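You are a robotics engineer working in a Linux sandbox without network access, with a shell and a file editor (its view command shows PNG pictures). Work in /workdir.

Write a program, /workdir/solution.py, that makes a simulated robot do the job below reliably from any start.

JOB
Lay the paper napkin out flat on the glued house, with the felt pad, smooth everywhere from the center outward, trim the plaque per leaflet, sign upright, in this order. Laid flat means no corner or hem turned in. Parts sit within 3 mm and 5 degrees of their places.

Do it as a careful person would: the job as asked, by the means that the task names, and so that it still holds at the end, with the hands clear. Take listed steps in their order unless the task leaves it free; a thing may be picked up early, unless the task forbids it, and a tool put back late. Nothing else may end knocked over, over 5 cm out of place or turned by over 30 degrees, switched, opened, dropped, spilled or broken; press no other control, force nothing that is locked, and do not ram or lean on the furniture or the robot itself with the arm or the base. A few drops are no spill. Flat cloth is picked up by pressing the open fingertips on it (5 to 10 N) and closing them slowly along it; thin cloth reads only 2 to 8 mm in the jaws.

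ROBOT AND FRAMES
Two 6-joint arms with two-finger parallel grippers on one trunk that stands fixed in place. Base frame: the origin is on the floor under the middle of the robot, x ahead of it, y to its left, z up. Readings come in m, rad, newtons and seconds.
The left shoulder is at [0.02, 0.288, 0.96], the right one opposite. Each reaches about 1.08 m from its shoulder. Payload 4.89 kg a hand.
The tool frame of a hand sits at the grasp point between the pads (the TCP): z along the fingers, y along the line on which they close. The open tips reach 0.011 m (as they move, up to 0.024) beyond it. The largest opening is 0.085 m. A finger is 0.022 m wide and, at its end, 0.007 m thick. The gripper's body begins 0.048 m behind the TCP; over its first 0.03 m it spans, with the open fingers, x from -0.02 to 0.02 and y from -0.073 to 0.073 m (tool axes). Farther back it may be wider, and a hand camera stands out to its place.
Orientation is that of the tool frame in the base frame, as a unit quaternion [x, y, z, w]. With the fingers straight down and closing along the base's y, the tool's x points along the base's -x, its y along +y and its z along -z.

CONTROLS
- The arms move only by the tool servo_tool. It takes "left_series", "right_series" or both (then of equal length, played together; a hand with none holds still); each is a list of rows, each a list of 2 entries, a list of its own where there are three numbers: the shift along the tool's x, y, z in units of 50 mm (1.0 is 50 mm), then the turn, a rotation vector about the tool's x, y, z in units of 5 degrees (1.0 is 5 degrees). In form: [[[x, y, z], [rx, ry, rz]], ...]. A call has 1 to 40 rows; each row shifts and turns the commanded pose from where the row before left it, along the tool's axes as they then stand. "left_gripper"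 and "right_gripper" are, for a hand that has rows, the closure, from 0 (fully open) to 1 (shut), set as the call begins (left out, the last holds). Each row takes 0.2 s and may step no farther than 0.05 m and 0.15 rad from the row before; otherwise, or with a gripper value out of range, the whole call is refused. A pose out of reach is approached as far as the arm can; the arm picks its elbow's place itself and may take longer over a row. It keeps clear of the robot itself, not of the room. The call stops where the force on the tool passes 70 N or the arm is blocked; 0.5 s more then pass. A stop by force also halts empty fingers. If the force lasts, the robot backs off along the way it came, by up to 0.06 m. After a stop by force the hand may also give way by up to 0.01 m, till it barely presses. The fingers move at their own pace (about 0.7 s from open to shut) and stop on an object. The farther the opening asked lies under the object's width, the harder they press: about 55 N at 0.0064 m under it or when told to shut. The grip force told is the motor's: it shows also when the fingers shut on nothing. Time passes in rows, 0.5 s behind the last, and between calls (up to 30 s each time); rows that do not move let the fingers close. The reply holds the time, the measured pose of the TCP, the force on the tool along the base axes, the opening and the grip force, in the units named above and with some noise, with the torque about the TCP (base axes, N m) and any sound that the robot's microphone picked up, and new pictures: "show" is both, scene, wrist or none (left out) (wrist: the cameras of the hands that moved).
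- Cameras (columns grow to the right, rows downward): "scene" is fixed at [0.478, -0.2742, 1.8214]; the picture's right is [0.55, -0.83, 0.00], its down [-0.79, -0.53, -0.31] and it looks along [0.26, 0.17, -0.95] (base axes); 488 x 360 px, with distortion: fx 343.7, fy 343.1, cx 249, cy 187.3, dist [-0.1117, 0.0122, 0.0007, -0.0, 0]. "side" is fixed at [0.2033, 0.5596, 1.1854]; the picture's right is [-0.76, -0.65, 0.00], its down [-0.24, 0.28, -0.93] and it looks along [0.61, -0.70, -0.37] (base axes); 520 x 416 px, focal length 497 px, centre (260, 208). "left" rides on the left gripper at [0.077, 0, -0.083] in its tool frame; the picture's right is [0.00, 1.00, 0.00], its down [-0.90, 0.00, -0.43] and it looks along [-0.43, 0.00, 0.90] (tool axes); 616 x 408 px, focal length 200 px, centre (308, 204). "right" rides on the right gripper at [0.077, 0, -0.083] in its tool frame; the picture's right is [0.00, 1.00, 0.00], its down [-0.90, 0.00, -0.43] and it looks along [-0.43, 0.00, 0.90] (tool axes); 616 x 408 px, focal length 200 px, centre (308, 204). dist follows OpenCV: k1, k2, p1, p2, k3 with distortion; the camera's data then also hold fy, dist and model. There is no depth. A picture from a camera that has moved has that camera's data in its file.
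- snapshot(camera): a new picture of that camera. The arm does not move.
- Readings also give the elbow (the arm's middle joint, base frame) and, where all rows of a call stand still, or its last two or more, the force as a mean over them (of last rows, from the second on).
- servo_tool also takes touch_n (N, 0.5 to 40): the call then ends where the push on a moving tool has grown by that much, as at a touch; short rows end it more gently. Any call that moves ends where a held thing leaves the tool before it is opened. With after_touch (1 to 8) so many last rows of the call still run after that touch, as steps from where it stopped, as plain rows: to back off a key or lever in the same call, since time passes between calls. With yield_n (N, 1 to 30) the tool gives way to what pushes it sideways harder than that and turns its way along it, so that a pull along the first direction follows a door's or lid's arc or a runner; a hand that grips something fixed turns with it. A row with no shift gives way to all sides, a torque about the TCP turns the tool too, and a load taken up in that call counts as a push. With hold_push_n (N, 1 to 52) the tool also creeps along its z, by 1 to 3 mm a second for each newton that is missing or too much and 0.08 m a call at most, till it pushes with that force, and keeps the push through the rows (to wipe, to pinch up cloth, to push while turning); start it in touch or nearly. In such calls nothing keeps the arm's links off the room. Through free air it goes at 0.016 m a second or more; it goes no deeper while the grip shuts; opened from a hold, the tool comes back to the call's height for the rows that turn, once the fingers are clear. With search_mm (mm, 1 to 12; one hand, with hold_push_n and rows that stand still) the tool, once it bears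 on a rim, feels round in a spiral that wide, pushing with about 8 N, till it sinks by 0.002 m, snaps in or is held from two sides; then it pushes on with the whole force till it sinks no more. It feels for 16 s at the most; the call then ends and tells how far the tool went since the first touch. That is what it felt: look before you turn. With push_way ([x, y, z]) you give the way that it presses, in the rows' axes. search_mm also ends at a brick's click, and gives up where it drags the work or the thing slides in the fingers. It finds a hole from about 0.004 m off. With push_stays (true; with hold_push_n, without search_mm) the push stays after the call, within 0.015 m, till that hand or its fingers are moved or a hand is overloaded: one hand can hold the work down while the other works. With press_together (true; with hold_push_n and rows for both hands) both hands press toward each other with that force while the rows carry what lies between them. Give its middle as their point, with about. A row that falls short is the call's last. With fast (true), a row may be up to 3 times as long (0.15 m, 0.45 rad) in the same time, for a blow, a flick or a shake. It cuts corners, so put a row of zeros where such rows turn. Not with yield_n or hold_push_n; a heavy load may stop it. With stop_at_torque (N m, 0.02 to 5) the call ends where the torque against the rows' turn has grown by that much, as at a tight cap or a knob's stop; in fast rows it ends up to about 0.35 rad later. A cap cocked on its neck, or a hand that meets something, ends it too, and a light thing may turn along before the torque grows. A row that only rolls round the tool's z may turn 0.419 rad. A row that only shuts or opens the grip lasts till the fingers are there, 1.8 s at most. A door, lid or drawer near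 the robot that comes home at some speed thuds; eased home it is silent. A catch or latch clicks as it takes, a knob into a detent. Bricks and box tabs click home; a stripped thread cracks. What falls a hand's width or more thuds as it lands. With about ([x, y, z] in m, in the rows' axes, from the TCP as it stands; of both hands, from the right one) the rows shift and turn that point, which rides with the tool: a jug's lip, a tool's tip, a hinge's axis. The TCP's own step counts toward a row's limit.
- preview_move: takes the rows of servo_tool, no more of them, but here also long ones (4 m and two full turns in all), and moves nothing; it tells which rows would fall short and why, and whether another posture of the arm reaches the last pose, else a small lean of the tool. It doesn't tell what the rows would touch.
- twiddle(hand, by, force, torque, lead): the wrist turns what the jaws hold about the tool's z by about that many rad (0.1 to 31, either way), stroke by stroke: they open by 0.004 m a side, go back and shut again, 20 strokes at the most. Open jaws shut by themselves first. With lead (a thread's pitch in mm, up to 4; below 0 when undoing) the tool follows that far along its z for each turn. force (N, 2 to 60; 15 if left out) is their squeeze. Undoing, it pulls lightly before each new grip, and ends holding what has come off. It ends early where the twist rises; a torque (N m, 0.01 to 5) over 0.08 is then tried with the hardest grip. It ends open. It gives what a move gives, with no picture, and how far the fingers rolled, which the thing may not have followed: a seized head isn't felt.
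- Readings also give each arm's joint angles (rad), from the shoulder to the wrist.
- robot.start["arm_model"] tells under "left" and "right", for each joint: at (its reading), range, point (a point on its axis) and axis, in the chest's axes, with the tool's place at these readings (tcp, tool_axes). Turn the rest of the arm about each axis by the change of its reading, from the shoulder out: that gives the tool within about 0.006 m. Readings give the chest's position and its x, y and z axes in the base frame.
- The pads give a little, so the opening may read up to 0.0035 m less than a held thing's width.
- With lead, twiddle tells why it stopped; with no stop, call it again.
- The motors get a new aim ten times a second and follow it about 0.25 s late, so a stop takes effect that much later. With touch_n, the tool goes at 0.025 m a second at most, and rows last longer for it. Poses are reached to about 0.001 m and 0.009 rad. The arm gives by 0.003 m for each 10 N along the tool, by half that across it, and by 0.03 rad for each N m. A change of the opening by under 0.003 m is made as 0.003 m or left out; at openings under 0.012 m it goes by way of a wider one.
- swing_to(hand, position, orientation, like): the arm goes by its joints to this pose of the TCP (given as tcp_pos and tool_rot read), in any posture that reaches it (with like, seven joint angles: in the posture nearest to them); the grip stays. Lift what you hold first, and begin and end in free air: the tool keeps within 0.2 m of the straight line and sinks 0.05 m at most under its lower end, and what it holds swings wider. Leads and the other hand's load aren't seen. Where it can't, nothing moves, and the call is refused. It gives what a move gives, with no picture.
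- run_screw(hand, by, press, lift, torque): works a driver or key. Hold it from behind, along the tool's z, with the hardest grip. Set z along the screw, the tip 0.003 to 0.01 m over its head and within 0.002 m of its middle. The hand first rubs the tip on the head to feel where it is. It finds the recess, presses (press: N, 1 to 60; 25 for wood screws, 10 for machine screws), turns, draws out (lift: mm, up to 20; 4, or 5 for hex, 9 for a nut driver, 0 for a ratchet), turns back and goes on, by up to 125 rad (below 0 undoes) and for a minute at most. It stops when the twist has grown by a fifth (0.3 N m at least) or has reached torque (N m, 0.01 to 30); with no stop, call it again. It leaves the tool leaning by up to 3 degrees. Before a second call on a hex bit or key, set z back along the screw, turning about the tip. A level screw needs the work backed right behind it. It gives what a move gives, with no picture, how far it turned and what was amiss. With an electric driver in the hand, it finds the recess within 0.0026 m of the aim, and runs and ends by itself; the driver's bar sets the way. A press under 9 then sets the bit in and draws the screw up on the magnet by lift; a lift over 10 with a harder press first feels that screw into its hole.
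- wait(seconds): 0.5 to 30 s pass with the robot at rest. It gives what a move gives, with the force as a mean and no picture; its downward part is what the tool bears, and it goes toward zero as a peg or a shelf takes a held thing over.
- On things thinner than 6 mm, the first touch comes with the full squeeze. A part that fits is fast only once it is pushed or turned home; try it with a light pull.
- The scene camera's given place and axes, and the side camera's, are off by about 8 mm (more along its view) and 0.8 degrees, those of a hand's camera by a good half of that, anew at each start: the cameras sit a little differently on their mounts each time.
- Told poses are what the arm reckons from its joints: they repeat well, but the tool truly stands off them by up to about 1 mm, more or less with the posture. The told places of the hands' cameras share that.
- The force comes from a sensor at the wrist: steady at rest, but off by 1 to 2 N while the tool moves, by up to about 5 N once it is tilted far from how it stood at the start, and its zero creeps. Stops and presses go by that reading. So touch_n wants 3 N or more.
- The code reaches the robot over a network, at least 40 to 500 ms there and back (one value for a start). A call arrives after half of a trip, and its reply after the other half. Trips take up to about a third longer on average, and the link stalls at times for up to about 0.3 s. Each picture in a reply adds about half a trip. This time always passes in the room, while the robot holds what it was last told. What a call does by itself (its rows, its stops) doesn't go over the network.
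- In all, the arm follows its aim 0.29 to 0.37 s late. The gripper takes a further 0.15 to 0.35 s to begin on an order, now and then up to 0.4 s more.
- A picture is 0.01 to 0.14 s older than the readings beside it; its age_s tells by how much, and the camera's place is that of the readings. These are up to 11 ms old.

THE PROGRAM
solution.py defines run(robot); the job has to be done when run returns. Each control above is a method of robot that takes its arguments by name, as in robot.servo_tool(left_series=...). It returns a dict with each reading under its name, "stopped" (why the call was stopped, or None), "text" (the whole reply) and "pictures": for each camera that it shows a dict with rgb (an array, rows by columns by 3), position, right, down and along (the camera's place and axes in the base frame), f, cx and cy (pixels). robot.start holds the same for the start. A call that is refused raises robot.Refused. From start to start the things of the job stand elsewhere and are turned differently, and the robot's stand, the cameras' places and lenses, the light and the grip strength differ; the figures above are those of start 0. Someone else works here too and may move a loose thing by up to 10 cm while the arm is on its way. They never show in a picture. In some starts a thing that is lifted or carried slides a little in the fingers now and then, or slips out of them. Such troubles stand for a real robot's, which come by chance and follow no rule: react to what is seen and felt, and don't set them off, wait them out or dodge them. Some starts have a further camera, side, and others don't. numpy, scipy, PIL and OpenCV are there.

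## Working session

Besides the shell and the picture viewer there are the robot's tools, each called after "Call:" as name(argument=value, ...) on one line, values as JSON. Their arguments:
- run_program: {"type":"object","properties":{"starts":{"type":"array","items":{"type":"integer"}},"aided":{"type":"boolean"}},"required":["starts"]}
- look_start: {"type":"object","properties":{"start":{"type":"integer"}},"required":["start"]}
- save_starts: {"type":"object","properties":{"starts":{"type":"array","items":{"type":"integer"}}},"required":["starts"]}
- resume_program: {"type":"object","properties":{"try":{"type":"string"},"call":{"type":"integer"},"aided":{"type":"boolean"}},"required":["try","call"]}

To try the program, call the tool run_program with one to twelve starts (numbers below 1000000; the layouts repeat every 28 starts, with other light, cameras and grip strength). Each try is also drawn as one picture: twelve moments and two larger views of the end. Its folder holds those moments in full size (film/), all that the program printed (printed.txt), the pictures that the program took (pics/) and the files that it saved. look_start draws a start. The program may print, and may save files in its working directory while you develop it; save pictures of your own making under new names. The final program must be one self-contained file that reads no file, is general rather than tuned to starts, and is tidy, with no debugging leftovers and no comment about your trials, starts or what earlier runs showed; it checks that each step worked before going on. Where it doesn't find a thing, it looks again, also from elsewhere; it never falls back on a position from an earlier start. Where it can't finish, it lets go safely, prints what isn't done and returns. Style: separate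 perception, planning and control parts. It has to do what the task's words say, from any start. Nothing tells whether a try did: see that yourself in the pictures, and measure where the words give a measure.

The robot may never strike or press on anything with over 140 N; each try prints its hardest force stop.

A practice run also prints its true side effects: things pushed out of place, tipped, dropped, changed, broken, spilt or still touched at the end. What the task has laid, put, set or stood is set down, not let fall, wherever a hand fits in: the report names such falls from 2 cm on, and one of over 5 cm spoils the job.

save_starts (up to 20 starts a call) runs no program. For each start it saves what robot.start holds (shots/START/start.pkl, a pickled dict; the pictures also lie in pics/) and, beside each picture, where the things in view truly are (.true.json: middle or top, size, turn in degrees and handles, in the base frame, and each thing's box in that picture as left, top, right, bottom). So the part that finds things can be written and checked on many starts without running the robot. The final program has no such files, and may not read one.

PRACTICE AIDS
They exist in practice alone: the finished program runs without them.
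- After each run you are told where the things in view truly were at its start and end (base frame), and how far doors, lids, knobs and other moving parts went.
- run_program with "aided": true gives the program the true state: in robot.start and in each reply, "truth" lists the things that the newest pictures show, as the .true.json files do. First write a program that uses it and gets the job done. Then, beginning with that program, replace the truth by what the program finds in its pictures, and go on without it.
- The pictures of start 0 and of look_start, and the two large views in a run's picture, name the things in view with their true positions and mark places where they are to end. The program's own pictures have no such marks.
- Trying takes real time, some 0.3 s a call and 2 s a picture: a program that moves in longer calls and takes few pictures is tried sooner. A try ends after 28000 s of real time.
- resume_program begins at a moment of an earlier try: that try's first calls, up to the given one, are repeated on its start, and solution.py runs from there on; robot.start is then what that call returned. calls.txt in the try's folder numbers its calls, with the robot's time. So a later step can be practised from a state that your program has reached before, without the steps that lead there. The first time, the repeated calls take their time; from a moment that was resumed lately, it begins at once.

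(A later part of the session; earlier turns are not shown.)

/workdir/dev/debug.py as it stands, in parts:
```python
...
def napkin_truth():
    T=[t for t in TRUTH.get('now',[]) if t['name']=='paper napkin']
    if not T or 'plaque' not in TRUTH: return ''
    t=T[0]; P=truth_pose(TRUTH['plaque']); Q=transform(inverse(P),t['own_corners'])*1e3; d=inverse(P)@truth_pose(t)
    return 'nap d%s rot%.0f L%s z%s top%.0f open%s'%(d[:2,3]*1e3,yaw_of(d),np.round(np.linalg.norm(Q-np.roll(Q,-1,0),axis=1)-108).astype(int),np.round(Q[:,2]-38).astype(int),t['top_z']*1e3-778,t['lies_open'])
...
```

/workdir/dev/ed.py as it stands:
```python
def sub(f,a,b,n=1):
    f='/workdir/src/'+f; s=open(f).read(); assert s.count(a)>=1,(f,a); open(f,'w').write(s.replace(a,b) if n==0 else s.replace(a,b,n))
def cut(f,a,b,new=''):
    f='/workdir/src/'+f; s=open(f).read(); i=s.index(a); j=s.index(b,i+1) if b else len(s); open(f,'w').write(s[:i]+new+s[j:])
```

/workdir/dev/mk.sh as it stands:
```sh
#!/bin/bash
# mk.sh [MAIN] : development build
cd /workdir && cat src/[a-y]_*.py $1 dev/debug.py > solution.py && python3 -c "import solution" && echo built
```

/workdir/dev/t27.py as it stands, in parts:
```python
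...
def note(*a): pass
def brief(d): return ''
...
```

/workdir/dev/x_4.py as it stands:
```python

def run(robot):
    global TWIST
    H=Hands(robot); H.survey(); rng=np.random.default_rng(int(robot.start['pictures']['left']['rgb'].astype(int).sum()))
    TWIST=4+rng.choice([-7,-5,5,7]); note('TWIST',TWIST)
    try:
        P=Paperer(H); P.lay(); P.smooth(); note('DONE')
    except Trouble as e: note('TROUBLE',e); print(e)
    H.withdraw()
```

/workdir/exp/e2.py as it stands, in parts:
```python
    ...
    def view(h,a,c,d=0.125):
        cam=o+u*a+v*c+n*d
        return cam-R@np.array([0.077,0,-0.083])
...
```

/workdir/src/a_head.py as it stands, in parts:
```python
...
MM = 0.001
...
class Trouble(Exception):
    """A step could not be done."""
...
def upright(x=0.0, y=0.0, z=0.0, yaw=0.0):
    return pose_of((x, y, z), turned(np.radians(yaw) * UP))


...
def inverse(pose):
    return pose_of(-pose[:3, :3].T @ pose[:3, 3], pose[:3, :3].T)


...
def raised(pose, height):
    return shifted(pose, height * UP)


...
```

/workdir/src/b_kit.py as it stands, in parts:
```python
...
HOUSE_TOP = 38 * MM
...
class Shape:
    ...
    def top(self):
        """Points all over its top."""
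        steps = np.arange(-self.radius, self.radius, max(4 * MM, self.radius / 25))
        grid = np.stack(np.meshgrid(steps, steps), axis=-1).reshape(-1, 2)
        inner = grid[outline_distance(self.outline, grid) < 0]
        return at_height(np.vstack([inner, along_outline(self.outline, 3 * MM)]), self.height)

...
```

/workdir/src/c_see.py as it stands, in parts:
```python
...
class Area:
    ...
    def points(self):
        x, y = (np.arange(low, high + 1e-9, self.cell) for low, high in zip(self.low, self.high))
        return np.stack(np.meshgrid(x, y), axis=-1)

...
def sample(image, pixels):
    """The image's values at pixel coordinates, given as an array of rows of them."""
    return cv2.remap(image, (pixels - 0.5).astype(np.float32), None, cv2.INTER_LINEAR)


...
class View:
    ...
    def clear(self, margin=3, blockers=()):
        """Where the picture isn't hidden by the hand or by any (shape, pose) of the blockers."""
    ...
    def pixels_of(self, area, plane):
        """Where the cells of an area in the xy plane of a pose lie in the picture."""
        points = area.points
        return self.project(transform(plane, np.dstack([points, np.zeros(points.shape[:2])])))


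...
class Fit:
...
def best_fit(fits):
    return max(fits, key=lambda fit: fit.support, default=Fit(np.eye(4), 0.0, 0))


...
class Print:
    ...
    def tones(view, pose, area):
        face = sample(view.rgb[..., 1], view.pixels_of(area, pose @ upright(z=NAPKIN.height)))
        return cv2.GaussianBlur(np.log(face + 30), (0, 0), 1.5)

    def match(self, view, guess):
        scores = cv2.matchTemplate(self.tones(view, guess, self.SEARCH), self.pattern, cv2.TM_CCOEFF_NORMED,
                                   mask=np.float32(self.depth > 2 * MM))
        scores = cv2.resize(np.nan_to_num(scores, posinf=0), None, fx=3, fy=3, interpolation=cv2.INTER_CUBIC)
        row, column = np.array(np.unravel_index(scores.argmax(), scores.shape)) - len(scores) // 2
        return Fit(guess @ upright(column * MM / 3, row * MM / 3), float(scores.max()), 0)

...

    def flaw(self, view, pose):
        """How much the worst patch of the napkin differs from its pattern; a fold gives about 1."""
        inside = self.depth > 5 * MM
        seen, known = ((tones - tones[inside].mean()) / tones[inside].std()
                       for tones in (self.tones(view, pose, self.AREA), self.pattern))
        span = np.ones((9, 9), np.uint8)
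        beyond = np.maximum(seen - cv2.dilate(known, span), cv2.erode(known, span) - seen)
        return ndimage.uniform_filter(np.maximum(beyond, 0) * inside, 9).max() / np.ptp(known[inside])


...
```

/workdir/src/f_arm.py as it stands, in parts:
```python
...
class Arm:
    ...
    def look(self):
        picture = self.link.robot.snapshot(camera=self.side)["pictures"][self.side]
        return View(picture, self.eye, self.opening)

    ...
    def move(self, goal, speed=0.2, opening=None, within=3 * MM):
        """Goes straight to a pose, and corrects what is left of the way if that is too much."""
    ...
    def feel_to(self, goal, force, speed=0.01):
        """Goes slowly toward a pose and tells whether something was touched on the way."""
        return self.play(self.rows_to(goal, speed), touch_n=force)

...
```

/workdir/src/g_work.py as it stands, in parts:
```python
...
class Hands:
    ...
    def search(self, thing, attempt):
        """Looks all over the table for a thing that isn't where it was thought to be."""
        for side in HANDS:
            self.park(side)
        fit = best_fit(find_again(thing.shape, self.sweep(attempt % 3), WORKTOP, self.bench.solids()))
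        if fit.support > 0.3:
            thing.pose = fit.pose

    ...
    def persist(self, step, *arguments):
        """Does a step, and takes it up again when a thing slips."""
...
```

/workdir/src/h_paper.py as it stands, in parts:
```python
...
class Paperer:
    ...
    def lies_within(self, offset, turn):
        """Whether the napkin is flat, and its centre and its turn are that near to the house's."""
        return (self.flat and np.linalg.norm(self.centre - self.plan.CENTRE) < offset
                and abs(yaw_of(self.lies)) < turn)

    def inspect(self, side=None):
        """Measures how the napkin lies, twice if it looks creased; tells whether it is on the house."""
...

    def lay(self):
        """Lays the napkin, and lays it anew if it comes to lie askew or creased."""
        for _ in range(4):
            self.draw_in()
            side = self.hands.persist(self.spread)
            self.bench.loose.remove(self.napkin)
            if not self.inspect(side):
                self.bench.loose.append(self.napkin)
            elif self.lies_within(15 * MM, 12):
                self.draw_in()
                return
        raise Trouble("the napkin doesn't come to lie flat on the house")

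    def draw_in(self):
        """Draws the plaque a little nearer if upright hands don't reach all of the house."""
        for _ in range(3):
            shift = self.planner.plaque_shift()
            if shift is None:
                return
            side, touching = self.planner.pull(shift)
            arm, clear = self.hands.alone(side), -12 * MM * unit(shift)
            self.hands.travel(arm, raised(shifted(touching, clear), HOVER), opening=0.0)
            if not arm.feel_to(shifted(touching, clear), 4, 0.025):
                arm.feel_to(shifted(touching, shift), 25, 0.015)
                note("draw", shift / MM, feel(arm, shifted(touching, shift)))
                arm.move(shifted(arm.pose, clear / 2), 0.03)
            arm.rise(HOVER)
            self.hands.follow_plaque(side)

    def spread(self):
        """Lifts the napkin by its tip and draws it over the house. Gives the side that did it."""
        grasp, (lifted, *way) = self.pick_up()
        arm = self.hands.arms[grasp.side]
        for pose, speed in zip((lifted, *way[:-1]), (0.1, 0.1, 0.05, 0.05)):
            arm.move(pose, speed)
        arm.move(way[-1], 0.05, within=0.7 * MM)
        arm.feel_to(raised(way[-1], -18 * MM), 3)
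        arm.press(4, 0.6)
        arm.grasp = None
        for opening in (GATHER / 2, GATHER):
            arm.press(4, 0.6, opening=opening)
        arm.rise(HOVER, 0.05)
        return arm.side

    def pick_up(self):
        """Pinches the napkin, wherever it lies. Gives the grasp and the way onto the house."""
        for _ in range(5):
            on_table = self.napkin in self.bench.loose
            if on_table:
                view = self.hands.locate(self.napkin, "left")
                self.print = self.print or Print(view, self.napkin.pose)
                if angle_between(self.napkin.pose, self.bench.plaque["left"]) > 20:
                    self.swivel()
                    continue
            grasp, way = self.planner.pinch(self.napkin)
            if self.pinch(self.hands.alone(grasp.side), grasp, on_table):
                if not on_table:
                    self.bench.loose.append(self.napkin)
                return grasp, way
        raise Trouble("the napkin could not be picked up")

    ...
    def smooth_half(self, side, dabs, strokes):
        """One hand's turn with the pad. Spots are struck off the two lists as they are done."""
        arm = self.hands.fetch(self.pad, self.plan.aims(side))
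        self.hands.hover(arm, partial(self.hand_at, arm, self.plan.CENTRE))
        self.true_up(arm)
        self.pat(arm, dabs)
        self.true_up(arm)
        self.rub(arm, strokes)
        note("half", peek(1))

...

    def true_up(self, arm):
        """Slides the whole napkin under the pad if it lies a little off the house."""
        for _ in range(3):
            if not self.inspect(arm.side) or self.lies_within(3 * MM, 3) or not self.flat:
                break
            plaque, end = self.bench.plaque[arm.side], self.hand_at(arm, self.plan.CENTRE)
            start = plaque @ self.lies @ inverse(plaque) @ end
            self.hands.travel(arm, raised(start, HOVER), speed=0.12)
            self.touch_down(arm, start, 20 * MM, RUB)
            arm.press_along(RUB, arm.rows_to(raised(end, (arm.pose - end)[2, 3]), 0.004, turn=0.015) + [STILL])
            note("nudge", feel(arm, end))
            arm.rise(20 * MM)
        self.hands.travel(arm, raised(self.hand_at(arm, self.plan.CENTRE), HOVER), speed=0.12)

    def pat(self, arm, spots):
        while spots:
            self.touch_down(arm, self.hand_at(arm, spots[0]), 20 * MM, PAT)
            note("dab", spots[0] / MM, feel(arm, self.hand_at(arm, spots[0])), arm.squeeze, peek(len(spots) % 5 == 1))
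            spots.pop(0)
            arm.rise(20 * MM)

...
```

Call:
run_program(starts=[142,147,149,150,161,170,175,177,178,189,145,146], aided=true)

```text
start 142: the program ran to its end; ended at 776 s after 429 calls; force stops 0; side effects: none; picture: runs/083_start142/film.png
truly, at the start (base frame, m): paper napkin middle [0.732, 0.222, 0.741], its own corners [[0.664, 0.276, 0.74], [0.664, 0.168, 0.74], [0.772, 0.168, 0.74], [0.773, 0.276, 0.741]], 100% lying open; glued house top [0.861, 0.005, 0.778], turned 2.0 degrees; felt pad middle [0.896, 0.276, 0.759], turned 34.0 degrees; plaque middle [0.861, 0.017, 0.759], turned 2.0 degrees; roof slat middle [0.678, -0.089, 0.756], turned -69.0 degrees; roof slat middle [0.813, -0.239, 0.756], turned -81.0 degrees; chimney middle [0.802, -0.346, 0.755], turned 107.0 degrees; flat tree middle [0.714, -0.217, 0.753], turned 177.0 degrees; flat tree middle [0.994, -0.257, 0.753], turned -16.0 degrees; star middle [0.859, -0.422, 0.75], turned -19.0 degrees; snowflake disc middle [0.621, 0.188, 0.75], turned -41.0 degrees; noel sign middle [0.691, -0.433, 0.75], turned 131.0 degrees; gold tree middle [0.677, 0.407, 0.772], turned 180.0 degrees
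truly, at the end (base frame, m): paper napkin middle [0.842, 0.002, 0.779], its own corners [[0.791, -0.069, 0.778], [0.899, -0.063, 0.778], [0.891, 0.046, 0.783], [0.797, 0.036, 0.787]], 100% lying open; glued house top [0.842, 0.006, 0.778], turned 1.0 degrees; felt pad middle [0.896, 0.276, 0.759], turned 34.0 degrees; plaque middle [0.842, 0.018, 0.759], turned 1.0 degrees; roof slat middle [0.678, -0.089, 0.756], turned -69.0 degrees; roof slat middle [0.813, -0.239, 0.756], turned -81.0 degrees; chimney middle [0.802, -0.346, 0.755], turned 107.0 degrees; flat tree middle [0.714, -0.217, 0.753], turned 177.0 degrees; flat tree middle [0.994, -0.257, 0.753], turned -16.0 degrees; star middle [0.859, -0.422, 0.75], turned -19.0 degrees; snowflake disc middle [0.621, 0.188, 0.75], turned -41.0 degrees; noel sign middle [0.691, -0.433, 0.75], turned 131.0 degrees; tiny house middle [0.677, 0.475, 0.773], turned -84.0 degrees; gold tree middle [0.677, 0.407, 0.772], turned 180.0 degrees; favor base middle [0.675, 0.58, 0.753], turned -90.0 degrees

start 147: the program ran to its end; ended at 901 s after 479 calls; force stops 0; side effects: none; picture: runs/083_start147/film.png
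truly, at the start (base frame, m): paper napkin middle [0.782, 0.122, 0.741], its own corners [[0.714, 0.176, 0.74], [0.714, 0.068, 0.74], [0.822, 0.068, 0.74], [0.822, 0.176, 0.741]], 100% lying open; glued house top [0.832, -0.12, 0.778], turned 2.0 degrees; felt pad middle [0.816, 0.245, 0.759], turned -115.0 degrees; plaque middle [0.832, -0.108, 0.759], turned 2.0 degrees; roof slat middle [0.691, -0.447, 0.756], turned 78.0 degrees; roof slat middle [0.766, -0.588, 0.756], turned -19.0 degrees; chimney middle [0.768, -0.504, 0.755], turned -123.0 degrees; flat tree middle [0.924, -0.349, 0.753], turned -61.0 degrees; flat tree middle [0.796, -0.422, 0.753], turned 94.0 degrees; star middle [0.829, -0.33, 0.75], turned -174.0 degrees; snowflake disc middle [0.723, 0.224, 0.75], turned 92.0 degrees; noel sign middle [0.74, -0.327, 0.75], turned -93.0 degrees; gold tree middle [0.727, 0.307, 0.772], turned -180.0 degrees; tiny house middle [0.727, 0.375, 0.773], turned -84.0 degrees
truly, at the end (base frame, m): paper napkin middle [0.791, -0.106, 0.779], its own corners [[0.731, -0.164, 0.78], [0.837, -0.171, 0.785], [0.844, -0.071, 0.778], [0.753, -0.071, 0.787]], 95% lying open; glued house top [0.796, -0.1, 0.778], turned 0.0 degrees; felt pad middle [0.816, 0.245, 0.759], turned -114.0 degrees; plaque middle [0.796, -0.088, 0.759], turned 0.0 degrees; roof slat middle [0.691, -0.447, 0.756], turned 78.0 degrees; roof slat middle [0.766, -0.588, 0.756], turned -19.0 degrees; chimney middle [0.768, -0.504, 0.755], turned -123.0 degrees; flat tree middle [0.924, -0.349, 0.753], turned -61.0 degrees; flat tree middle [0.796, -0.422, 0.753], turned 94.0 degrees; star middle [0.829, -0.33, 0.75], turned -174.0 degrees; snowflake disc middle [0.723, 0.224, 0.75],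 turned 92.0 degrees; noel sign middle [0.74, -0.327, 0.75], turned -93.0 degrees; favor base middle [0.725, 0.48, 0.753], turned -90.0 degrees; tiny house middle [0.727, 0.375, 0.773], turned -84.0 degrees
The napkin doesn't look quite flat and in place after smoothing.

start 149: the program ran to its end; ended at 630 s after 323 calls; force stops 0; side effects: none; picture: runs/083_start149/film.png
truly, at the start (base frame, m): paper napkin middle [0.732, 0.222, 0.741], its own corners [[0.664, 0.276, 0.74], [0.664, 0.168, 0.74], [0.772, 0.168, 0.74], [0.773, 0.276, 0.741]], 100% lying open; glued house top [0.854, 0.011, 0.778], turned 176.0 degrees; felt pad middle [0.762, 0.322, 0.759], turned 109.0 degrees; plaque middle [0.853, -0.001, 0.759], turned 176.0 degrees; roof slat middle [0.668, -0.212, 0.756], turned -166.0 degrees; roof slat middle [0.69, -0.305, 0.756], turned 141.0 degrees; chimney middle [0.884, -0.436, 0.755], turned 113.0 degrees; flat tree middle [0.789, -0.226, 0.753], turned -167.0 degrees; flat tree middle [0.957, -0.32, 0.753], turned -169.0 degrees; star middle [0.931, -0.231, 0.75], turned -90.0 degrees; snowflake disc middle [0.672, 0.329, 0.75], turned -127.0 degrees; noel sign middle [0.665, 0.027, 0.75], turned -73.0 degrees; gold tree middle [0.677, 0.407, 0.772], turned 180.0 degrees
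truly, at the end (base frame, m): paper napkin middle [0.838, 0.019, 0.78], its own corners [[0.888, 0.083, 0.778], [0.794, 0.078, 0.806], [0.813, -0.016, 0.779], [0.881, -0.02, 0.784]], 82% lying open; glued house top [0.841, 0.012, 0.778], turned 175.0 degrees; felt pad middle [0.837, 0.286, 0.759], turned 180.0 degrees; plaque middle [0.84, 0.0, 0.759], turned 175.0 degrees; roof slat middle [0.668, -0.212, 0.756], turned -166.0 degrees; roof slat middle [0.69, -0.305, 0.756], turned 141.0 degrees; chimney middle [0.884, -0.436, 0.755], turned 113.0 degrees; flat tree middle [0.789, -0.226, 0.753], turned -167.0 degrees; flat tree middle [0.957, -0.32, 0.753], turned -169.0 degrees; star middle [0.931, -0.231, 0.75], turned -90.0 degrees; snowflake disc middle [0.672, 0.329, 0.75], turned -127.0 degrees; noel sign middle [0.665, 0.027, 0.75], turned -73.0 degrees; tiny house middle [0.677, 0.475, 0.773], turned -84.0 degrees; gold tree middle [0.677, 0.407, 0.772], turned 180.0 degrees; favor base middle [0.675, 0.58, 0.753], turned -90.0 degrees
a stroke of the pad doesn't get to the rim

start 150: the program ran to its end; ended at 760 s after 387 calls; force stops 0; side effects: none; picture: runs/083_start150/film.png
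truly, at the start (base frame, m): paper napkin middle [0.732, 0.222, 0.741], its own corners [[0.664, 0.276, 0.74], [0.664, 0.168, 0.74], [0.772, 0.168, 0.74], [0.772, 0.276, 0.741]], 100% lying open; glued house top [0.841, -0.007, 0.778], turned 86.0 degrees; felt pad middle [0.863, 0.244, 0.759], turned -116.0 degrees; plaque middle [0.829, -0.006, 0.759], turned 86.0 degrees; roof slat middle [0.767, -0.258, 0.756], turned 70.0 degrees; roof slat middle [0.684, -0.462, 0.756], turned -169.0 degrees; chimney middle [0.74, -0.381, 0.755], turned -91.0 degrees; flat tree middle [0.876, -0.279, 0.753], turned -75.0 degrees; flat tree middle [0.859, -0.436, 0.753], turned -122.0 degrees; star middle [0.656, -0.361, 0.75], turned 80.0 degrees; snowflake disc middle [0.636, 0.296, 0.75], turned 93.0 degrees; noel sign middle [0.687, -0.254, 0.75], turned -94.0 degrees; gold tree middle [0.677, 0.407, 0.772], turned -180.0 degrees
truly, at the end (base frame, m): paper napkin middle [0.828, -0.001, 0.779], its own corners [[0.885, -0.059, 0.788], [0.898, 0.043, 0.79], [0.795, 0.05, 0.782], [0.786, -0.044, 0.781]], 99% lying open; glued house top [0.823, -0.001, 0.778], turned 85.0 degrees; felt pad middle [0.861, 0.242, 0.759], turned -116.0 degrees; plaque middle [0.811, -0.001, 0.759], turned 85.0 degrees; roof slat middle [0.767, -0.258, 0.756], turned 70.0 degrees; roof slat middle [0.684, -0.462, 0.756], turned -169.0 degrees; chimney middle [0.74, -0.381, 0.755], turned -91.0 degrees; flat tree middle [0.876, -0.279, 0.753], turned -75.0 degrees; flat tree middle [0.859, -0.436, 0.753], turned -122.0 degrees; star middle [0.656, -0.361, 0.75], turned 80.0 degrees; snowflake disc middle [0.636, 0.296, 0.75], turned 93.0 degrees; noel sign middle [0.687, -0.254, 0.75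], turned -94.0 degrees; tiny house middle [0.677, 0.475, 0.773], turned -84.0 degrees; gold tree middle [0.677, 0.407, 0.772], turned -180.0 degrees; favor base middle [0.675, 0.58, 0.753], turned -90.0 degrees

start 161: the program ran to its end; ended at 733 s after 414 calls; force stops 0; side effects: ply on the floor; picture: runs/083_start161/film.png
truly, at the start (base frame, m): paper napkin middle [0.732, 0.222, 0.741], its own corners [[0.664, 0.276, 0.74], [0.664, 0.168, 0.74], [0.772, 0.168, 0.74], [0.773, 0.276, 0.741]], 100% lying open; glued house top [0.811, 0.01, 0.778], turned 85.0 degrees; felt pad middle [0.741, 0.332, 0.759], turned 95.0 degrees; plaque middle [0.799, 0.011, 0.759], turned 85.0 degrees; roof slat middle [0.652, -0.225, 0.756], turned -89.0 degrees; roof slat middle [0.613, -0.235, 0.756], turned 88.0 degrees; chimney middle [0.73, -0.385, 0.755], turned 113.0 degrees; flat tree middle [0.771, -0.214, 0.753], turned -3.0 degrees; flat tree middle [0.923, -0.337, 0.753], turned 146.0 degrees; star middle [0.866, -0.242, 0.75], turned 176.0 degrees; snowflake disc middle [0.673, 0.322, 0.75], turned 97.0 degrees; noel sign middle [0.703, -0.217, 0.75], turned -85.0 degrees; gold tree middle [0.677, 0.407, 0.772], turned 180.0 degrees
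truly, at the end (base frame, m): paper napkin middle [0.617, 0.541, 0.01], its own corners [[0.649, 0.553, 0.015], [0.642, 0.6, 0.01], [0.592, 0.529, 0.001], [0.636, 0.496, 0.012]], 41% lying open; glued house top [0.812, 0.012, 0.778], turned 85.0 degrees; felt pad middle [0.739, 0.331, 0.759], turned 93.0 degrees; plaque middle [0.8, 0.013, 0.759], turned 85.0 degrees; roof slat middle [0.652, -0.225, 0.756], turned -89.0 degrees; roof slat middle [0.613, -0.235, 0.756], turned 88.0 degrees; chimney middle [0.73, -0.385, 0.755], turned 113.0 degrees; flat tree middle [0.771, -0.214, 0.753], turned -3.0 degrees; flat tree middle [0.923, -0.337, 0.753], turned 146.0 degrees; star middle [0.866, -0.242, 0.75], turned 176.0 degrees; snowflake disc middle [0.673, 0.322, 0.75], turned 97.0 degrees; noel sign middle [0.703, -0.217, 0.75], turned -85.0 degrees; tiny house middle [0.677, 0.475, 0.773], turned -84.0 degrees; gold tree middle [0.677, 0.407, 0.772], turned 180.0 degrees; favor base middle [0.675, 0.58, 0.753], turned -90.0 degrees
the napkin has come off the house

start 170: the program ran to its end; ended at 664 s after 392 calls; force stops 0; side effects: none; picture: runs/083_start170/film.png
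truly, at the start (base frame, m): paper napkin middle [0.732, 0.222, 0.741], its own corners [[0.664, 0.276, 0.74], [0.664, 0.168, 0.74], [0.772, 0.168, 0.74], [0.772, 0.276, 0.741]], 100% lying open; glued house top [0.861, 0.005, 0.778], turned 2.0 degrees; felt pad middle [0.896, 0.276, 0.759], turned 34.0 degrees; plaque middle [0.861, 0.017, 0.759], turned 2.0 degrees; roof slat middle [0.678, -0.089, 0.756], turned -69.0 degrees; roof slat middle [0.813, -0.239, 0.756], turned -81.0 degrees; chimney middle [0.803, -0.345, 0.755], turned 107.0 degrees; flat tree middle [0.714, -0.216, 0.753], turned 178.0 degrees; flat tree middle [0.994, -0.256, 0.753], turned -16.0 degrees; star middle [0.859, -0.421, 0.75], turned -19.0 degrees; snowflake disc middle [0.621, 0.188, 0.75], turned -41.0 degrees; noel sign middle [0.691, -0.432, 0.75], turned 131.0 degrees; gold tree middle [0.677, 0.407, 0.772], turned -180.0 degrees
truly, at the end (base frame, m): paper napkin middle [0.842, 0.002, 0.779], its own corners [[0.791, -0.067, 0.779], [0.897, -0.062, 0.78], [0.893, 0.044, 0.782], [0.793, 0.039, 0.781]], 100% lying open; glued house top [0.84, 0.007, 0.778], turned 1.0 degrees; felt pad middle [0.895, 0.278, 0.759], turned 35.0 degrees; plaque middle [0.84, 0.019, 0.759], turned 1.0 degrees; roof slat middle [0.678, -0.089, 0.756], turned -69.0 degrees; roof slat middle [0.813, -0.239, 0.756], turned -81.0 degrees; chimney middle [0.803, -0.345, 0.755], turned 107.0 degrees; flat tree middle [0.714, -0.216, 0.753], turned 178.0 degrees; flat tree middle [0.994, -0.256, 0.753], turned -16.0 degrees; star middle [0.859, -0.421, 0.75], turned -19.0 degrees; snowflake disc middle [0.621, 0.188, 0.75], turned -41.0 degrees; noel sign middle [0.691, -0.432, 0.75], turned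 131.0 degrees; tiny house middle [0.677, 0.475, 0.773], turned -84.0 degrees; gold tree middle [0.677, 0.407, 0.772], turned -180.0 degrees; favor base middle [0.675, 0.58, 0.753], turned -90.0 degrees

start 175: the program ran to its end; ended at 848 s after 479 calls; force stops 0; side effects: none; picture: runs/083_start175/film.png
truly, at the start (base frame, m): paper napkin middle [0.782, 0.122, 0.741], its own corners [[0.714, 0.176, 0.74], [0.714, 0.068, 0.74], [0.822, 0.068, 0.74], [0.822, 0.176, 0.741]], 100% lying open; glued house top [0.832, -0.12, 0.778], turned 2.0 degrees; felt pad middle [0.816, 0.245, 0.759], turned -115.0 degrees; plaque middle [0.832, -0.108, 0.759], turned 2.0 degrees; roof slat middle [0.691, -0.447, 0.756], turned 78.0 degrees; roof slat middle [0.766, -0.588, 0.756], turned -19.0 degrees; chimney middle [0.768, -0.504, 0.755], turned -123.0 degrees; flat tree middle [0.924, -0.349, 0.753], turned -61.0 degrees; flat tree middle [0.796, -0.422, 0.753], turned 94.0 degrees; star middle [0.829, -0.33, 0.75], turned -174.0 degrees; snowflake disc middle [0.723, 0.224, 0.75], turned 92.0 degrees; noel sign middle [0.74, -0.327, 0.75], turned -93.0 degrees; gold tree middle [0.727, 0.307, 0.772], turned -180.0 degrees
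truly, at the end (base frame, m): paper napkin middle [0.788, -0.107, 0.779], its own corners [[0.725, -0.163, 0.774], [0.831, -0.177, 0.782], [0.842, -0.073, 0.782], [0.753, -0.068, 0.786]], 95% lying open; glued house top [0.795, -0.102, 0.778], turned 0.0 degrees; felt pad middle [0.817, 0.243, 0.759], turned -115.0 degrees; plaque middle [0.795, -0.09, 0.759], turned 0.0 degrees; roof slat middle [0.691, -0.447, 0.756], turned 78.0 degrees; roof slat middle [0.766, -0.588, 0.756], turned -19.0 degrees; chimney middle [0.768, -0.504, 0.755], turned -123.0 degrees; flat tree middle [0.924, -0.349, 0.753], turned -61.0 degrees; flat tree middle [0.796, -0.422, 0.753], turned 94.0 degrees; star middle [0.829, -0.33, 0.75], turned -174.0 degrees; snowflake disc middle [0.723, 0.224, 0.75], turned 92.0 degrees; noel sign middle [0.74, -0.327, 0.75], turned -93.0 degrees; favor base middle [0.725, 0.48, 0.753], turned -90.0 degrees; tiny house middle [0.727, 0.375, 0.773], turned -84.0 degrees

start 177: the program ran to its end; ended at 878 s after 416 calls; force stops 0; side effects: none; picture: runs/083_start177/film.png
truly, at the start (base frame, m): paper napkin middle [0.732, 0.222, 0.741], its own corners [[0.664, 0.276, 0.74], [0.664, 0.168, 0.74], [0.772, 0.168, 0.74], [0.773, 0.276, 0.741]], 100% lying open; glued house top [0.854, 0.011, 0.778], turned 176.0 degrees; felt pad middle [0.762, 0.322, 0.759], turned 109.0 degrees; plaque middle [0.853, -0.001, 0.759], turned 176.0 degrees; roof slat middle [0.668, -0.212, 0.756], turned -166.0 degrees; roof slat middle [0.69, -0.305, 0.756], turned 141.0 degrees; chimney middle [0.884, -0.436, 0.755], turned 113.0 degrees; flat tree middle [0.789, -0.226, 0.753], turned -167.0 degrees; flat tree middle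 [0.957, -0.32, 0.753], turned -169.0 degrees; star middle [0.931, -0.231, 0.75], turned -90.0 degrees; snowflake disc middle [0.672, 0.329, 0.75], turned -127.0 degrees; noel sign middle [0.665, 0.027, 0.75], turned -73.0 degrees; gold tree middle [0.677, 0.407, 0.772], turned 180.0 degrees; tiny house middle [0.677, 0.475, 0.773], turned -84.0 degrees
truly, at the end (base frame, m): paper napkin middle [0.845, 0.018, 0.779], its own corners [[0.903, 0.078, 0.778], [0.799, 0.084, 0.788], [0.807, -0.012, 0.781], [0.884, -0.024, 0.779]], 91% lying open; glued house top [0.842, 0.013, 0.778], turned 175.0 degrees; felt pad middle [0.762, 0.321, 0.759], turned 109.0 degrees; plaque middle [0.841, 0.001, 0.759], turned 175.0 degrees; roof slat middle [0.668, -0.212, 0.756], turned -166.0 degrees; roof slat middle [0.69, -0.305, 0.756], turned 141.0 degrees; chimney middle [0.884, -0.436, 0.755], turned 113.0 degrees; flat tree middle [0.789, -0.226, 0.753], turned -167.0 degrees; flat tree middle [0.957, -0.32, 0.753], turned -169.0 degrees; star middle [0.931, -0.231, 0.75], turned -90.0 degrees; snowflake disc middle [0.672, 0.329, 0.75], turned -127.0 degrees; noel sign middle [0.665, 0.027, 0.75], turned -73.0 degrees; tiny house middle [0.677, 0.475, 0.773], turned -84.0 degrees; gold tree middle [0.677, 0.407, 0.772], turned 180.0 degrees; favor base middle [0.675, 0.58, 0.753], turned -90.0 degrees

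start 178: the program ran to its end; ended at 802 s after 416 calls; force stops 0; side effects: none; picture: runs/083_start178/film.png
truly, at the start (base frame, m): paper napkin middle [0.732, 0.222, 0.741], its own corners [[0.664, 0.276, 0.74], [0.664, 0.168, 0.74], [0.772, 0.168, 0.74], [0.772, 0.276, 0.741]], 100% lying open; glued house top [0.841, -0.007, 0.778], turned 86.0 degrees; felt pad middle [0.863, 0.244, 0.759], turned -116.0 degrees; plaque middle [0.829, -0.006, 0.759], turned 86.0 degrees; roof slat middle [0.767, -0.258, 0.756], turned 70.0 degrees; roof slat middle [0.684, -0.462, 0.756], turned -169.0 degrees; chimney middle [0.74, -0.381, 0.755], turned -91.0 degrees; flat tree middle [0.876, -0.279, 0.753], turned -75.0 degrees; flat tree middle [0.859, -0.436, 0.753], turned -122.0 degrees; star middle [0.656, -0.361, 0.75], turned 80.0 degrees; snowflake disc middle [0.636, 0.296, 0.75], turned 93.0 degrees; noel sign middle [0.687, -0.254, 0.75], turned -94.0 degrees; gold tree middle [0.677, 0.407, 0.772], turned -180.0 degrees
truly, at the end (base frame, m): paper napkin middle [0.828, 0.0, 0.779], its own corners [[0.89, -0.056, 0.781], [0.897, 0.04, 0.781], [0.791, 0.053, 0.782], [0.792, -0.039, 0.779]], 91% lying open; glued house top [0.821, -0.002, 0.778], turned 86.0 degrees; felt pad middle [0.861, 0.243, 0.759], turned -116.0 degrees; plaque middle [0.809, -0.001, 0.759], turned 86.0 degrees; roof slat middle [0.767, -0.258, 0.756], turned 70.0 degrees; roof slat middle [0.684, -0.462, 0.756], turned -169.0 degrees; chimney middle [0.74, -0.381, 0.755], turned -91.0 degrees; flat tree middle [0.876, -0.279, 0.753], turned -75.0 degrees; flat tree middle [0.859, -0.436, 0.753], turned -122.0 degrees; star middle [0.656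, -0.361, 0.75], turned 80.0 degrees; snowflake disc middle [0.636, 0.296, 0.75], turned 93.0 degrees; noel sign middle [0.687, -0.254, 0.75], turned -94.0 degrees; tiny house middle [0.677, 0.475, 0.773], turned -84.0 degrees; gold tree middle [0.677, 0.407, 0.772], turned -180.0 degrees; favor base middle [0.675, 0.58, 0.753], turned -90.0 degrees

start 189: the program ran to its end; ended at 702 s after 403 calls; force stops 0; side effects: none; picture: runs/083_start189/film.png
truly, at the start (base frame, m): paper napkin middle [0.732, 0.222, 0.741], its own corners [[0.664, 0.276, 0.74], [0.664, 0.168, 0.74], [0.772, 0.168, 0.74], [0.773, 0.276, 0.741]], 100% lying open; glued house top [0.811, 0.01, 0.778], turned 85.0 degrees; felt pad middle [0.741, 0.332, 0.759], turned 95.0 degrees; plaque middle [0.799, 0.011, 0.759], turned 85.0 degrees; roof slat middle [0.652, -0.225, 0.756], turned -89.0 degrees; roof slat middle [0.613, -0.235, 0.756], turned 88.0 degrees; chimney middle [0.73, -0.385, 0.755], turned 113.0 degrees; flat tree middle [0.771, -0.214, 0.753], turned -3.0 degrees; flat tree middle [0.923, -0.337, 0.753], turned 146.0 degrees; star middle [0.866, -0.242, 0.75], turned 176.0 degrees; snowflake disc middle [0.673, 0.322, 0.75], turned 97.0 degrees; noel sign middle [0.703, -0.217, 0.75], turned -85.0 degrees; gold tree middle [0.677, 0.407, 0.772], turned 180.0 degrees; tiny house middle [0.677, 0.475, 0.773], turned -84.0 degrees
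truly, at the end (base frame, m): paper napkin middle [0.806, 0.104, 0.778], its own corners [[0.801, 0.163, 0.759], [0.858, 0.115, 0.781], [0.829, 0.075, 0.802], [0.77, 0.109, 0.765]], 47% lying open; glued house top [0.808, 0.032, 0.778], turned 84.0 degrees; felt pad middle [0.74, 0.332, 0.759], turned 94.0 degrees; plaque middle [0.796, 0.033, 0.759], turned 84.0 degrees; roof slat middle [0.652, -0.225, 0.756], turned -89.0 degrees; roof slat middle [0.613, -0.235, 0.756], turned 88.0 degrees; chimney middle [0.73, -0.385, 0.755], turned 113.0 degrees; flat tree middle [0.771, -0.214, 0.753], turned -3.0 degrees; flat tree middle [0.923, -0.337, 0.753], turned 146.0 degrees; star middle [0.866, -0.242, 0.75], turned 176.0 degrees; snowflake disc middle [0.673, 0.322, 0.75], turned 97.0 degrees; noel sign middle [0.703, -0.217, 0.75], turned -85.0 degrees; tiny house middle [0.677, 0.475, 0.773], turned -84.0 degrees; gold tree middle [0.677, 0.407, 0.772], turned 180.0 degrees; favor base middle [0.675, 0.58, 0.753], turned -90.0 degrees
The napkin doesn't look quite flat and in place after smoothing.

start 145: the program ran to its end; ended at 683 s after 382 calls; force stops 0; side effects: ply is still touched; picture: runs/083_start145/film.png
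truly, at the start (base frame, m): paper napkin middle [0.732, 0.222, 0.741], its own corners [[0.664, 0.276, 0.74], [0.664, 0.168, 0.74], [0.772, 0.168, 0.74], [0.773, 0.276, 0.741]], 100% lying open; glued house top [0.753, 0.012, 0.778], turned -92.0 degrees; felt pad middle [0.85, 0.346, 0.759], turned 143.0 degrees; plaque middle [0.765, 0.012, 0.759], turned -92.0 degrees; roof slat middle [0.633, -0.208, 0.756], turned -87.0 degrees; roof slat middle [0.778, -0.456, 0.756], turned -169.0 degrees; chimney middle [0.709, -0.346, 0.755], turned -44.0 degrees; flat tree middle [0.773, -0.193, 0.753], turned -178.0 degrees; flat tree middle [0.883, -0.365, 0.753], turned 95.0 degrees; star middle [0.885, -0.197, 0.75], turned -171.0 degrees; snowflake disc middle [0.726, 0.334, 0.75], turned 167.0 degrees; noel sign middle [0.692, -0.2, 0.75], turned -87.0 degrees; gold tree middle [0.677, 0.407, 0.772], turned 180.0 degrees
truly, at the end (base frame, m): paper napkin middle [0.494, 0.443, 1.06], its own corners [[0.506, 0.498, 1.048], [0.467, 0.442, 1.001], [0.506, 0.406, 1.06], [0.489, 0.445, 1.098]], 19% lying open; glued house top [0.76, 0.029, 0.778], turned -92.0 degrees; felt pad middle [0.847, 0.345, 0.759], turned 133.0 degrees; plaque middle [0.772, 0.029, 0.759], turned -92.0 degrees; roof slat middle [0.633, -0.208, 0.756], turned -87.0 degrees; roof slat middle [0.778, -0.456, 0.756], turned -169.0 degrees; chimney middle [0.709, -0.346, 0.755], turned -44.0 degrees; flat tree middle [0.773, -0.193, 0.753], turned -178.0 degrees; flat tree middle [0.883, -0.365, 0.753], turned 95.0 degrees; star middle [0.885, -0.197, 0.75], turned -171.0 degrees; snowflake disc middle [0.726, 0.334, 0.75], turned 167.0 degrees; noel sign middle [0.692, -0.2, 0.75],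 turned -87.0 degrees; tiny house middle [0.677, 0.475, 0.773], turned -84.0 degrees; gold tree middle [0.677, 0.407, 0.772], turned 180.0 degrees; favor base middle [0.675, 0.58, 0.753], turned -90.0 degrees
the napkin has come off the house

start 146: the program ran to its end; ended at 533 s after 283 calls; force stops 1, the hardest at 71 N; side effects: none; picture: runs/083_start146/film.png
truly, at the start (base frame, m): paper napkin middle [0.732, 0.222, 0.741], its own corners [[0.664, 0.276, 0.74], [0.664, 0.168, 0.74], [0.772, 0.168, 0.74], [0.773, 0.276, 0.741]], 100% lying open; glued house top [0.78, 0.021, 0.778], turned -91.0 degrees; felt pad middle [0.873, 0.216, 0.759], turned 81.0 degrees; plaque middle [0.792, 0.02, 0.759], turned -91.0 degrees; roof slat middle [0.711, -0.258, 0.756], turned -85.0 degrees; roof slat middle [0.683, -0.412, 0.756], turned -92.0 degrees; chimney middle [0.835, -0.45, 0.755], turned -145.0 degrees; flat tree middle [0.815, -0.188, 0.753], turned 85.0 degrees; flat tree middle [0.627, -0.365, 0.753], turned 178.0 degrees; star middle [0.993, -0.17, 0.75], turned 5.0 degrees; snowflake disc middle [0.816, 0.322, 0.75], turned 162.0 degrees; noel sign middle [0.932, -0.369, 0.75], turned -169.0 degrees; gold tree middle [0.677, 0.407, 0.772], turned 180.0 degrees; tiny house middle [0.677, 0.475, 0.773], turned -84.0 degrees
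truly, at the end (base frame, m): paper napkin middle [0.776, 0.02, 0.779], its own corners [[0.72, 0.075, 0.781], [0.72, -0.022, 0.782], [0.81, -0.029, 0.783], [0.811, 0.06, 0.779]], 85% lying open; glued house top [0.78, 0.021, 0.778], turned -91.0 degrees; felt pad middle [0.749, 0.2, 0.755], turned 102.0 degrees; plaque middle [0.792, 0.021, 0.759], turned -91.0 degrees; roof slat middle [0.711, -0.258, 0.756], turned -85.0 degrees; roof slat middle [0.683, -0.412, 0.756], turned -92.0 degrees; chimney middle [0.835, -0.45, 0.755], turned -145.0 degrees; flat tree middle [0.815, -0.188, 0.753], turned 85.0 degrees; flat tree middle [0.627, -0.365, 0.753], turned 178.0 degrees; star middle [0.993, -0.17, 0.75], turned 5.0 degrees; snowflake disc middle [0.816, 0.322, 0.75], turned 162.0 degrees; noel sign middle [0.932, -0.369, 0.75], turned -169.0 degrees; tiny house middle [0.677, 0.475, 0.773], turned -84.0 degrees; gold tree middle [0.677, 0.407, 0.772], turned 180.0 degrees; favor base middle [0.675, 0.58, 0.753], turned -90.0 degrees
the felt pad slipped from the left hand; trying again
the fingertips meet nothing
```

```bash
cd /workdir; cat > dev/nap.py <<'E'
import sys,re,glob
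for d in sorted(glob.glob('/workdir/runs/'+sys.argv[1])):
    out=[]; last=None
    for l in open(d+'/notes.txt'):
        w=l.split(); tag=w[2] if len(w)>2 else ''
        m=re.search(r'nap d\[\s*(\S+)\s+(\S+?)\s*\] rot(\S+) L\[([^]]*)\] z\[([^]]*)\] top(\S+) open(\S+)',l)
        if tag in('nudge','fingers','SLIP','STOP','TROUBLE','pinch'): out.append({'nudge':'N','fingers':'H','pinch':'P'}.get(tag,tag))
        if m:
            s=(round(float(m[1])),round(float(m[2])),int(m[3]),sum(map(int,m[4].split())),int(m[6]),round(float(m[7])*100))
            if last is None or max(abs(a-b)/k for a,b,k in zip(s,last,(2,2,2,5,8,2)))>=1 or tag=='half':
                out.append('%s(%d,%d,%d|L%d t%d%s)'%(tag[0] if tag!='half' else 'E',*s[:5],'' if s[5]==100 else ' %d%%'%s[5])); last=s
    print(d.split('/')[-1][4:],' '.join(out))
E
python3 dev/nap.py '083_*'; echo; python3 dev/nap.py '082_start11[2-5]'
```

```text
start142 f(-91,206,-91|L1 t-35) H P f(3,-2,2|L-4 t11) f(-2,1,2|L-4 t11) d(-2,0,3|L-2 t24) d(-2,0,2|L0 t16) d(-1,0,3|L-3 t3) H s(0,0,3|L-9 t8) E(0,0,3|L-9 t5) H s(0,-1,4|L-15 t9) E(0,-1,4|L-14 t9)
start145 P f(-8,1,-6|L-5 t11) STOP N f(-4,-1,1|L-18 t24 94%) N f(-2,-1,-1|L-29 t25 95%) d(-1,-1,0|L-27 t15 97%) H s(1,-2,0|L-27 t11 96%) s(0,-2,1|L-33 t12 95%) E(0,-1,1|L-37 t11 94%) H s(0,0,-1|L-35 t11 95%) E(-431,-265,23|L-122 t324 14%) f(75,83,-11|L-137 t148 21%) f(57,85,-11|L-138 t177 19%) TROUBLE
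start146 P f(-10,0,-9|L-3 t10) N f(-8,-1,-9|L-19 t22 99%) N f(0,-1,-11|L-53 t39 89%) N d(3,2,-2|L-64 t30 85%) d(5,6,-4|L-66 t34 85%) d(2,6,-6|L-61 t16 87%) d(0,8,-5|L-71 t9 86%) H s(-1,3,1|L-60 t7 86%) s(0,4,1|L-63 t7 83%) E(-1,4,1|L-66 t7 85%) STOP SLIP TROUBLE
start147 f(2,222,-90|L0 t-35) f(2,210,-90|L0 t-35) H P f(-6,0,-7|L-6 t12) N f(-5,-1,-5|L-19 t18) N f(-4,-2,-3|L-30 t20 97%) N d(-5,0,-4|L-22 t15) N N N H s(-4,-1,-4|L-27 t8 99%) E(-5,-1,-4|L-27 t7 99%) N N N N N N H s(-5,-1,-3|L-29 t5 97%) s(-4,-2,-2|L-39 t8 95%) E(-4,-1,-2|L-39 t9 95%)
start149 f(111,-213,95|L1 t-35) H P f(6,-2,4|L-1 t8) N f(7,-3,4|L-6 t14) N f(6,-3,3|L-14 t22) N d(7,-3,3|L-9 t9) N N N H s(7,-3,3|L-17 t9) STOP STOP STOP TROUBLE
start150 f(217,81,-175|L0 t-35) H P f(1,0,-1|L-2 t9) H s(3,0,-1|L-18 t11) E(4,1,-1|L-24 t16) d(2,0,0|L-17 t8) H s(3,0,-2|L-31 t13) E(2,0,-1|L-31 t12 99%)
start161 H P f(-7,2,-3|L-12 t14) N f(-4,0,1|L-27 t19) N f(-2,2,2|L-28 t19 94%) N d(-2,1,2|L-35 t22 93%) d(-1,1,2|L-27 t16 96%) d(-2,1,3|L-25 t9 98%) d(0,0,2|L-21 t8 97%) f(0,0,2|L-21 t8 99%) N f(0,0,2|L-22 t10 96%) N H s(2,0,4|L-43 t15 88%) E(1,1,4|L-45 t14 88%) H s(0,-1,2|L-51 t11 88%) s(-1,-1,2|L-48 t8 90%) E(382,234,-172|L-167 t-373 35%) f(496,240,38|L-182 t-751 41%) TROUBLE
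start170 f(-88,205,-91|L0 t-35) H P f(5,-1,6|L-7 t9) N f(1,0,2|L-6 t8) d(1,0,2|L-3 t17) d(1,0,2|L-3 t4) H s(2,0,2|L-9 t8) E(2,0,2|L-9 t7) H s(2,-1,2|L-14 t8) E(2,-1,2|L-14 t7)
start175 f(3,222,-90|L0 t-35) f(3,212,-90|L0 t-35) H P f(-7,0,-8|L-7 t10) N f(-6,-1,-8|L-17 t15) N f(-6,-2,-7|L-24 t16 98%) N d(-6,-1,-7|L-18 t13) d(-6,-1,-7|L-16 t5) N N f(-6,-1,-7|L-22 t10) N H s(-4,-1,-7|L-24 t8 98%) s(-4,0,-7|L-27 t7 96%) E(-5,0,-6|L-30 t10 95%) N N N N N N H E(-4,0,-6|L-31 t8 95%)
start177 f(112,-212,95|L1 t-35) H P f(-7,0,-8|L-2 t7) N N f(-3,-1,-8|L-31 t23 98%) N d(-4,-1,-3|L-37 t30 94%) d(-4,-1,-2|L-40 t22 95%) d(-4,-2,-2|L-38 t6 97%) H s(-4,-3,-3|L-47 t9 95%) s(-3,-3,-3|L-51 t9 93%) E(-3,-3,-3|L-52 t10 92%) H s(-4,-2,-1|L-56 t11 90%) s(-5,0,0|L-52 t13 91%) E(-4,-1,-1|L-48 t10 91%)
start178 f(218,76,-176|L0 t-35) H P f(3,-2,0|L-1 t7) N f(1,-2,1|L-12 t23) N N d(-1,-1,1|L-18 t26) d(0,-2,1|L-17 t13) N H s(1,-3,2|L-33 t7 93%) s(1,-3,2|L-35 t10 91%) E(1,-2,2|L-40 t10 91%) H E(2,-3,2|L-38 t5 91%)
start189 H P f(1,-2,-1|L-1 t9) N f(1,-1,-1|L-6 t12) N f(1,-1,1|L-8 t20) N d(2,0,1|L-13 t21) d(1,0,1|L-9 t13) H s(2,0,0|L-14 t10) s(3,1,0|L-38 t11 95%) E(3,1,0|L-37 t11 96%) H s(3,1,0|L-44 t9 93%) E(110,-24,-119|L-161 t26 47%)

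start112 f(-198,-50,2|L0 t-35) P f(2,0,0|L-4 t11) d(3,-1,1|L-8 t22) d(2,0,0|L-2 t16) d(3,0,0|L-1 t5) H s(3,0,0|L-10 t7) E(3,0,0|L-13 t5) H E(3,0,0|L-15 t10) STOP f(3,0,0|L-21 t10) STOP SLIP STOP STOP STOP
start113 P f(-1,-1,0|L-2 t6) H s(-1,-1,1|L-8 t6) E(0,-1,1|L-10 t5) H E(0,-1,1|L-11 t7) STOP STOP SLIP STOP STOP STOP
start114 f(-90,204,-91|L1 t-35) H P f(-1,-2,-1|L-1 t10) d(-1,-3,-1|L0 t21) d(-1,-3,-2|L0 t1) H s(0,-3,-1|L-8 t4) E(0,-3,-1|L-8 t3) H s(1,-4,0|L-15 t6) E(1,-4,0|L-15 t6) STOP STOP
start115 P f(-1,2,1|L-8 t7) d(0,1,-1|L-1 t4) H s(0,0,0|L-7 t7) E(0,0,0|L-10 t8) H E(-1,0,0|L-14 t8) STOP STOP f(-1,0,0|L-19 t9) STOP STOP STOP
```

```bash
cd /workdir; for d in runs/083_*; do echo -n "${d##*start}:$(grep -oE 'TWIST.*' $d/notes.txt | cut -c7-):$(grep -m1 -oE 'PRINT.*' $d/notes.txt | sed -E 's/.* (\S+)\)/\1/')  "; done; echo; grep -E "STOP|SLIP|TROUBLE" runs/083_start14[69]/notes.txt | cut -c14-190
cat > /tmp/e6.py <<'E'
exec(open('/workdir/dev/ed.py').read())
cut('h_paper.py','    def true_up(','    def pat(')
sub('h_paper.py','''        self.true_up(arm)
''','',0)
cut('h_paper.py','    def lay(self):','    def draw_in(','''    def lay(self):
        """Lays the napkin, and lays it anew if it comes to lie askew or creased.

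        Pushing it into place would only pucker it.
        """
        for slack in (6, 8, 10, 12):
            self.draw_in()
            side = self.hands.persist(self.spread)
            self.bench.loose.remove(self.napkin)
            if not self.inspect(side):
                self.bench.loose.append(self.napkin)
            elif self.lies_within(slack * MM, slack):
                self.draw_in()
                return
        raise Trouble("the napkin doesn't come to lie flat on the house")

''')
sub('h_paper.py','''        for pose, speed in zip((lifted, *way[:-1]), (0.1, 0.1, 0.05, 0.05)):
            arm.move(pose, speed)
        arm.move(way[-1], 0.05, within=0.7 * MM)
        arm.feel_to''','''        arm.move(lifted, 0.1)
        self.draw_on(arm, way)
        for _ in range(2):
            correction = self.misfit(arm)
            if correction is None:
                break
            for pose in (*way[-2::-1], raised(way[0], 15 * MM)):
                arm.move(pose, 0.05)
            way = [pose @ correction for pose in way]
            self.draw_on(arm, way)
        note("last", self.misfit(arm) is None)
        way[-1] = arm.pose
        arm.feel_to''')
sub('h_paper.py','''        way[-1] = arm.pose
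        arm.feel_to(raised(way[-1], -18 * MM), 3)''','''        arm.feel_to(raised(arm.pose, -18 * MM), 3)''')
sub('h_paper.py','''    def pick_up(self):''','''    def draw_on(self, arm, way):
        for pose, speed in zip(way[:-1], (0.1, 0.05, 0.05)):
            arm.move(pose, speed)
        arm.move(way[-1], 0.05, within=0.7 * MM)

    def misfit(self, arm):
        """By what the hand that still holds the napkin should have been shifted and turned, if by much."""
        top = raised(self.bench.plaque[arm.side], HOUSE_TOP)
        fit = self.print.find(arm.look(), top, below=30 * MM)
        self.lies, self.flat = inverse(top) @ fit.pose, True
        note("HELD", "%.2f" % fit.support, brief(self.lies), napkin_truth())
        if fit.support < 0.5 or self.lies_within(3.5 * MM, 3):
            return None
        return inverse(arm.pose) @ top @ inverse(fit.pose) @ arm.pose

    def pick_up(self):''')
cut('c_see.py','    def match(self, view, guess):','    def flaw(','''    def match(self, view, guess, mask):
        scores = cv2.matchTemplate(self.tones(view, guess, self.SEARCH), self.pattern, cv2.TM_CCOEFF_NORMED,
                                   mask=np.float32(mask))
        scores = cv2.resize(np.nan_to_num(scores, posinf=0), None, fx=3, fy=3, interpolation=cv2.INTER_CUBIC)
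        row, column = np.array(np.unravel_index(scores.argmax(), scores.shape)) - len(scores) // 2
        return Fit(guess @ upright(column * MM / 3, row * MM / 3), float(scores.max()), 0)

    def find(self, view, guess, below=np.inf):
        """Where the napkin lies near a pose, judged by what shows of it below some y.

        The support tells how well its pattern shows.
        """
        shown = sample(view.clear(15), view.pixels_of(self.AREA, guess)) > 0
        mask = shown & (self.depth > 2 * MM) & (self.AREA.points[..., 1] < below)
        if mask.mean() < 0.15:
            return Fit(guess, 0.0, 0)
        for yaws in (np.arange(-24, 25, 3), np.arange(-2, 2.1, 0.25)):
            fit = best_fit(self.match(view, guess @ upright(yaw=yaw), mask) for yaw in yaws)
            guess = fit.pose
        return fit

''')
E
python3 /tmp/e6.py; sed -i 's/P.lay(); P.smooth(); note/P.lay(); note/; s/rng.choice(\[-7,-5,5,7\])/rng.choice([-6,0,6])/' dev/x_4.py; dev/mk.sh dev/x_4.py
```

```text
142:-1:0.5  145:11:-7.5  146:9:-10.5  147:9:-9.5  149:-3:4.2  150:-1:-1.5  161:9:-5.7  170:-1:5.0  175:11:-9.7  177:9:-9.0  178:-1:0.5  189:-1:-2.0  
t146/notes.txt: 476 p30 STOP stopped in row 2 (left hand): the force on the tool passed its limit at 71 N (the readings are from after the stop); the commanded pose is now the m
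t146/notes.txt: 476 p30 SLIP the felt pad slipped from the left hand
t146/notes.txt: 528 p36 TROUBLE the fingertips meet nothing
t149/notes.txt: 568 p34 STOP stopped in row 2 (right hand): the held thing left the tool; the commanded pose is now the measured one
t149/notes.txt: 584 p34 STOP stopped in row 2 (right hand): the held thing left the tool; the commanded pose is now the measured one
t149/notes.txt: 598 p34 STOP stopped in row 2 (right hand): the held thing left the tool; the commanded pose is now the measured one
t149/notes.txt: 607 p34 TROUBLE a stroke of the pad doesn't get to the rim
built
```

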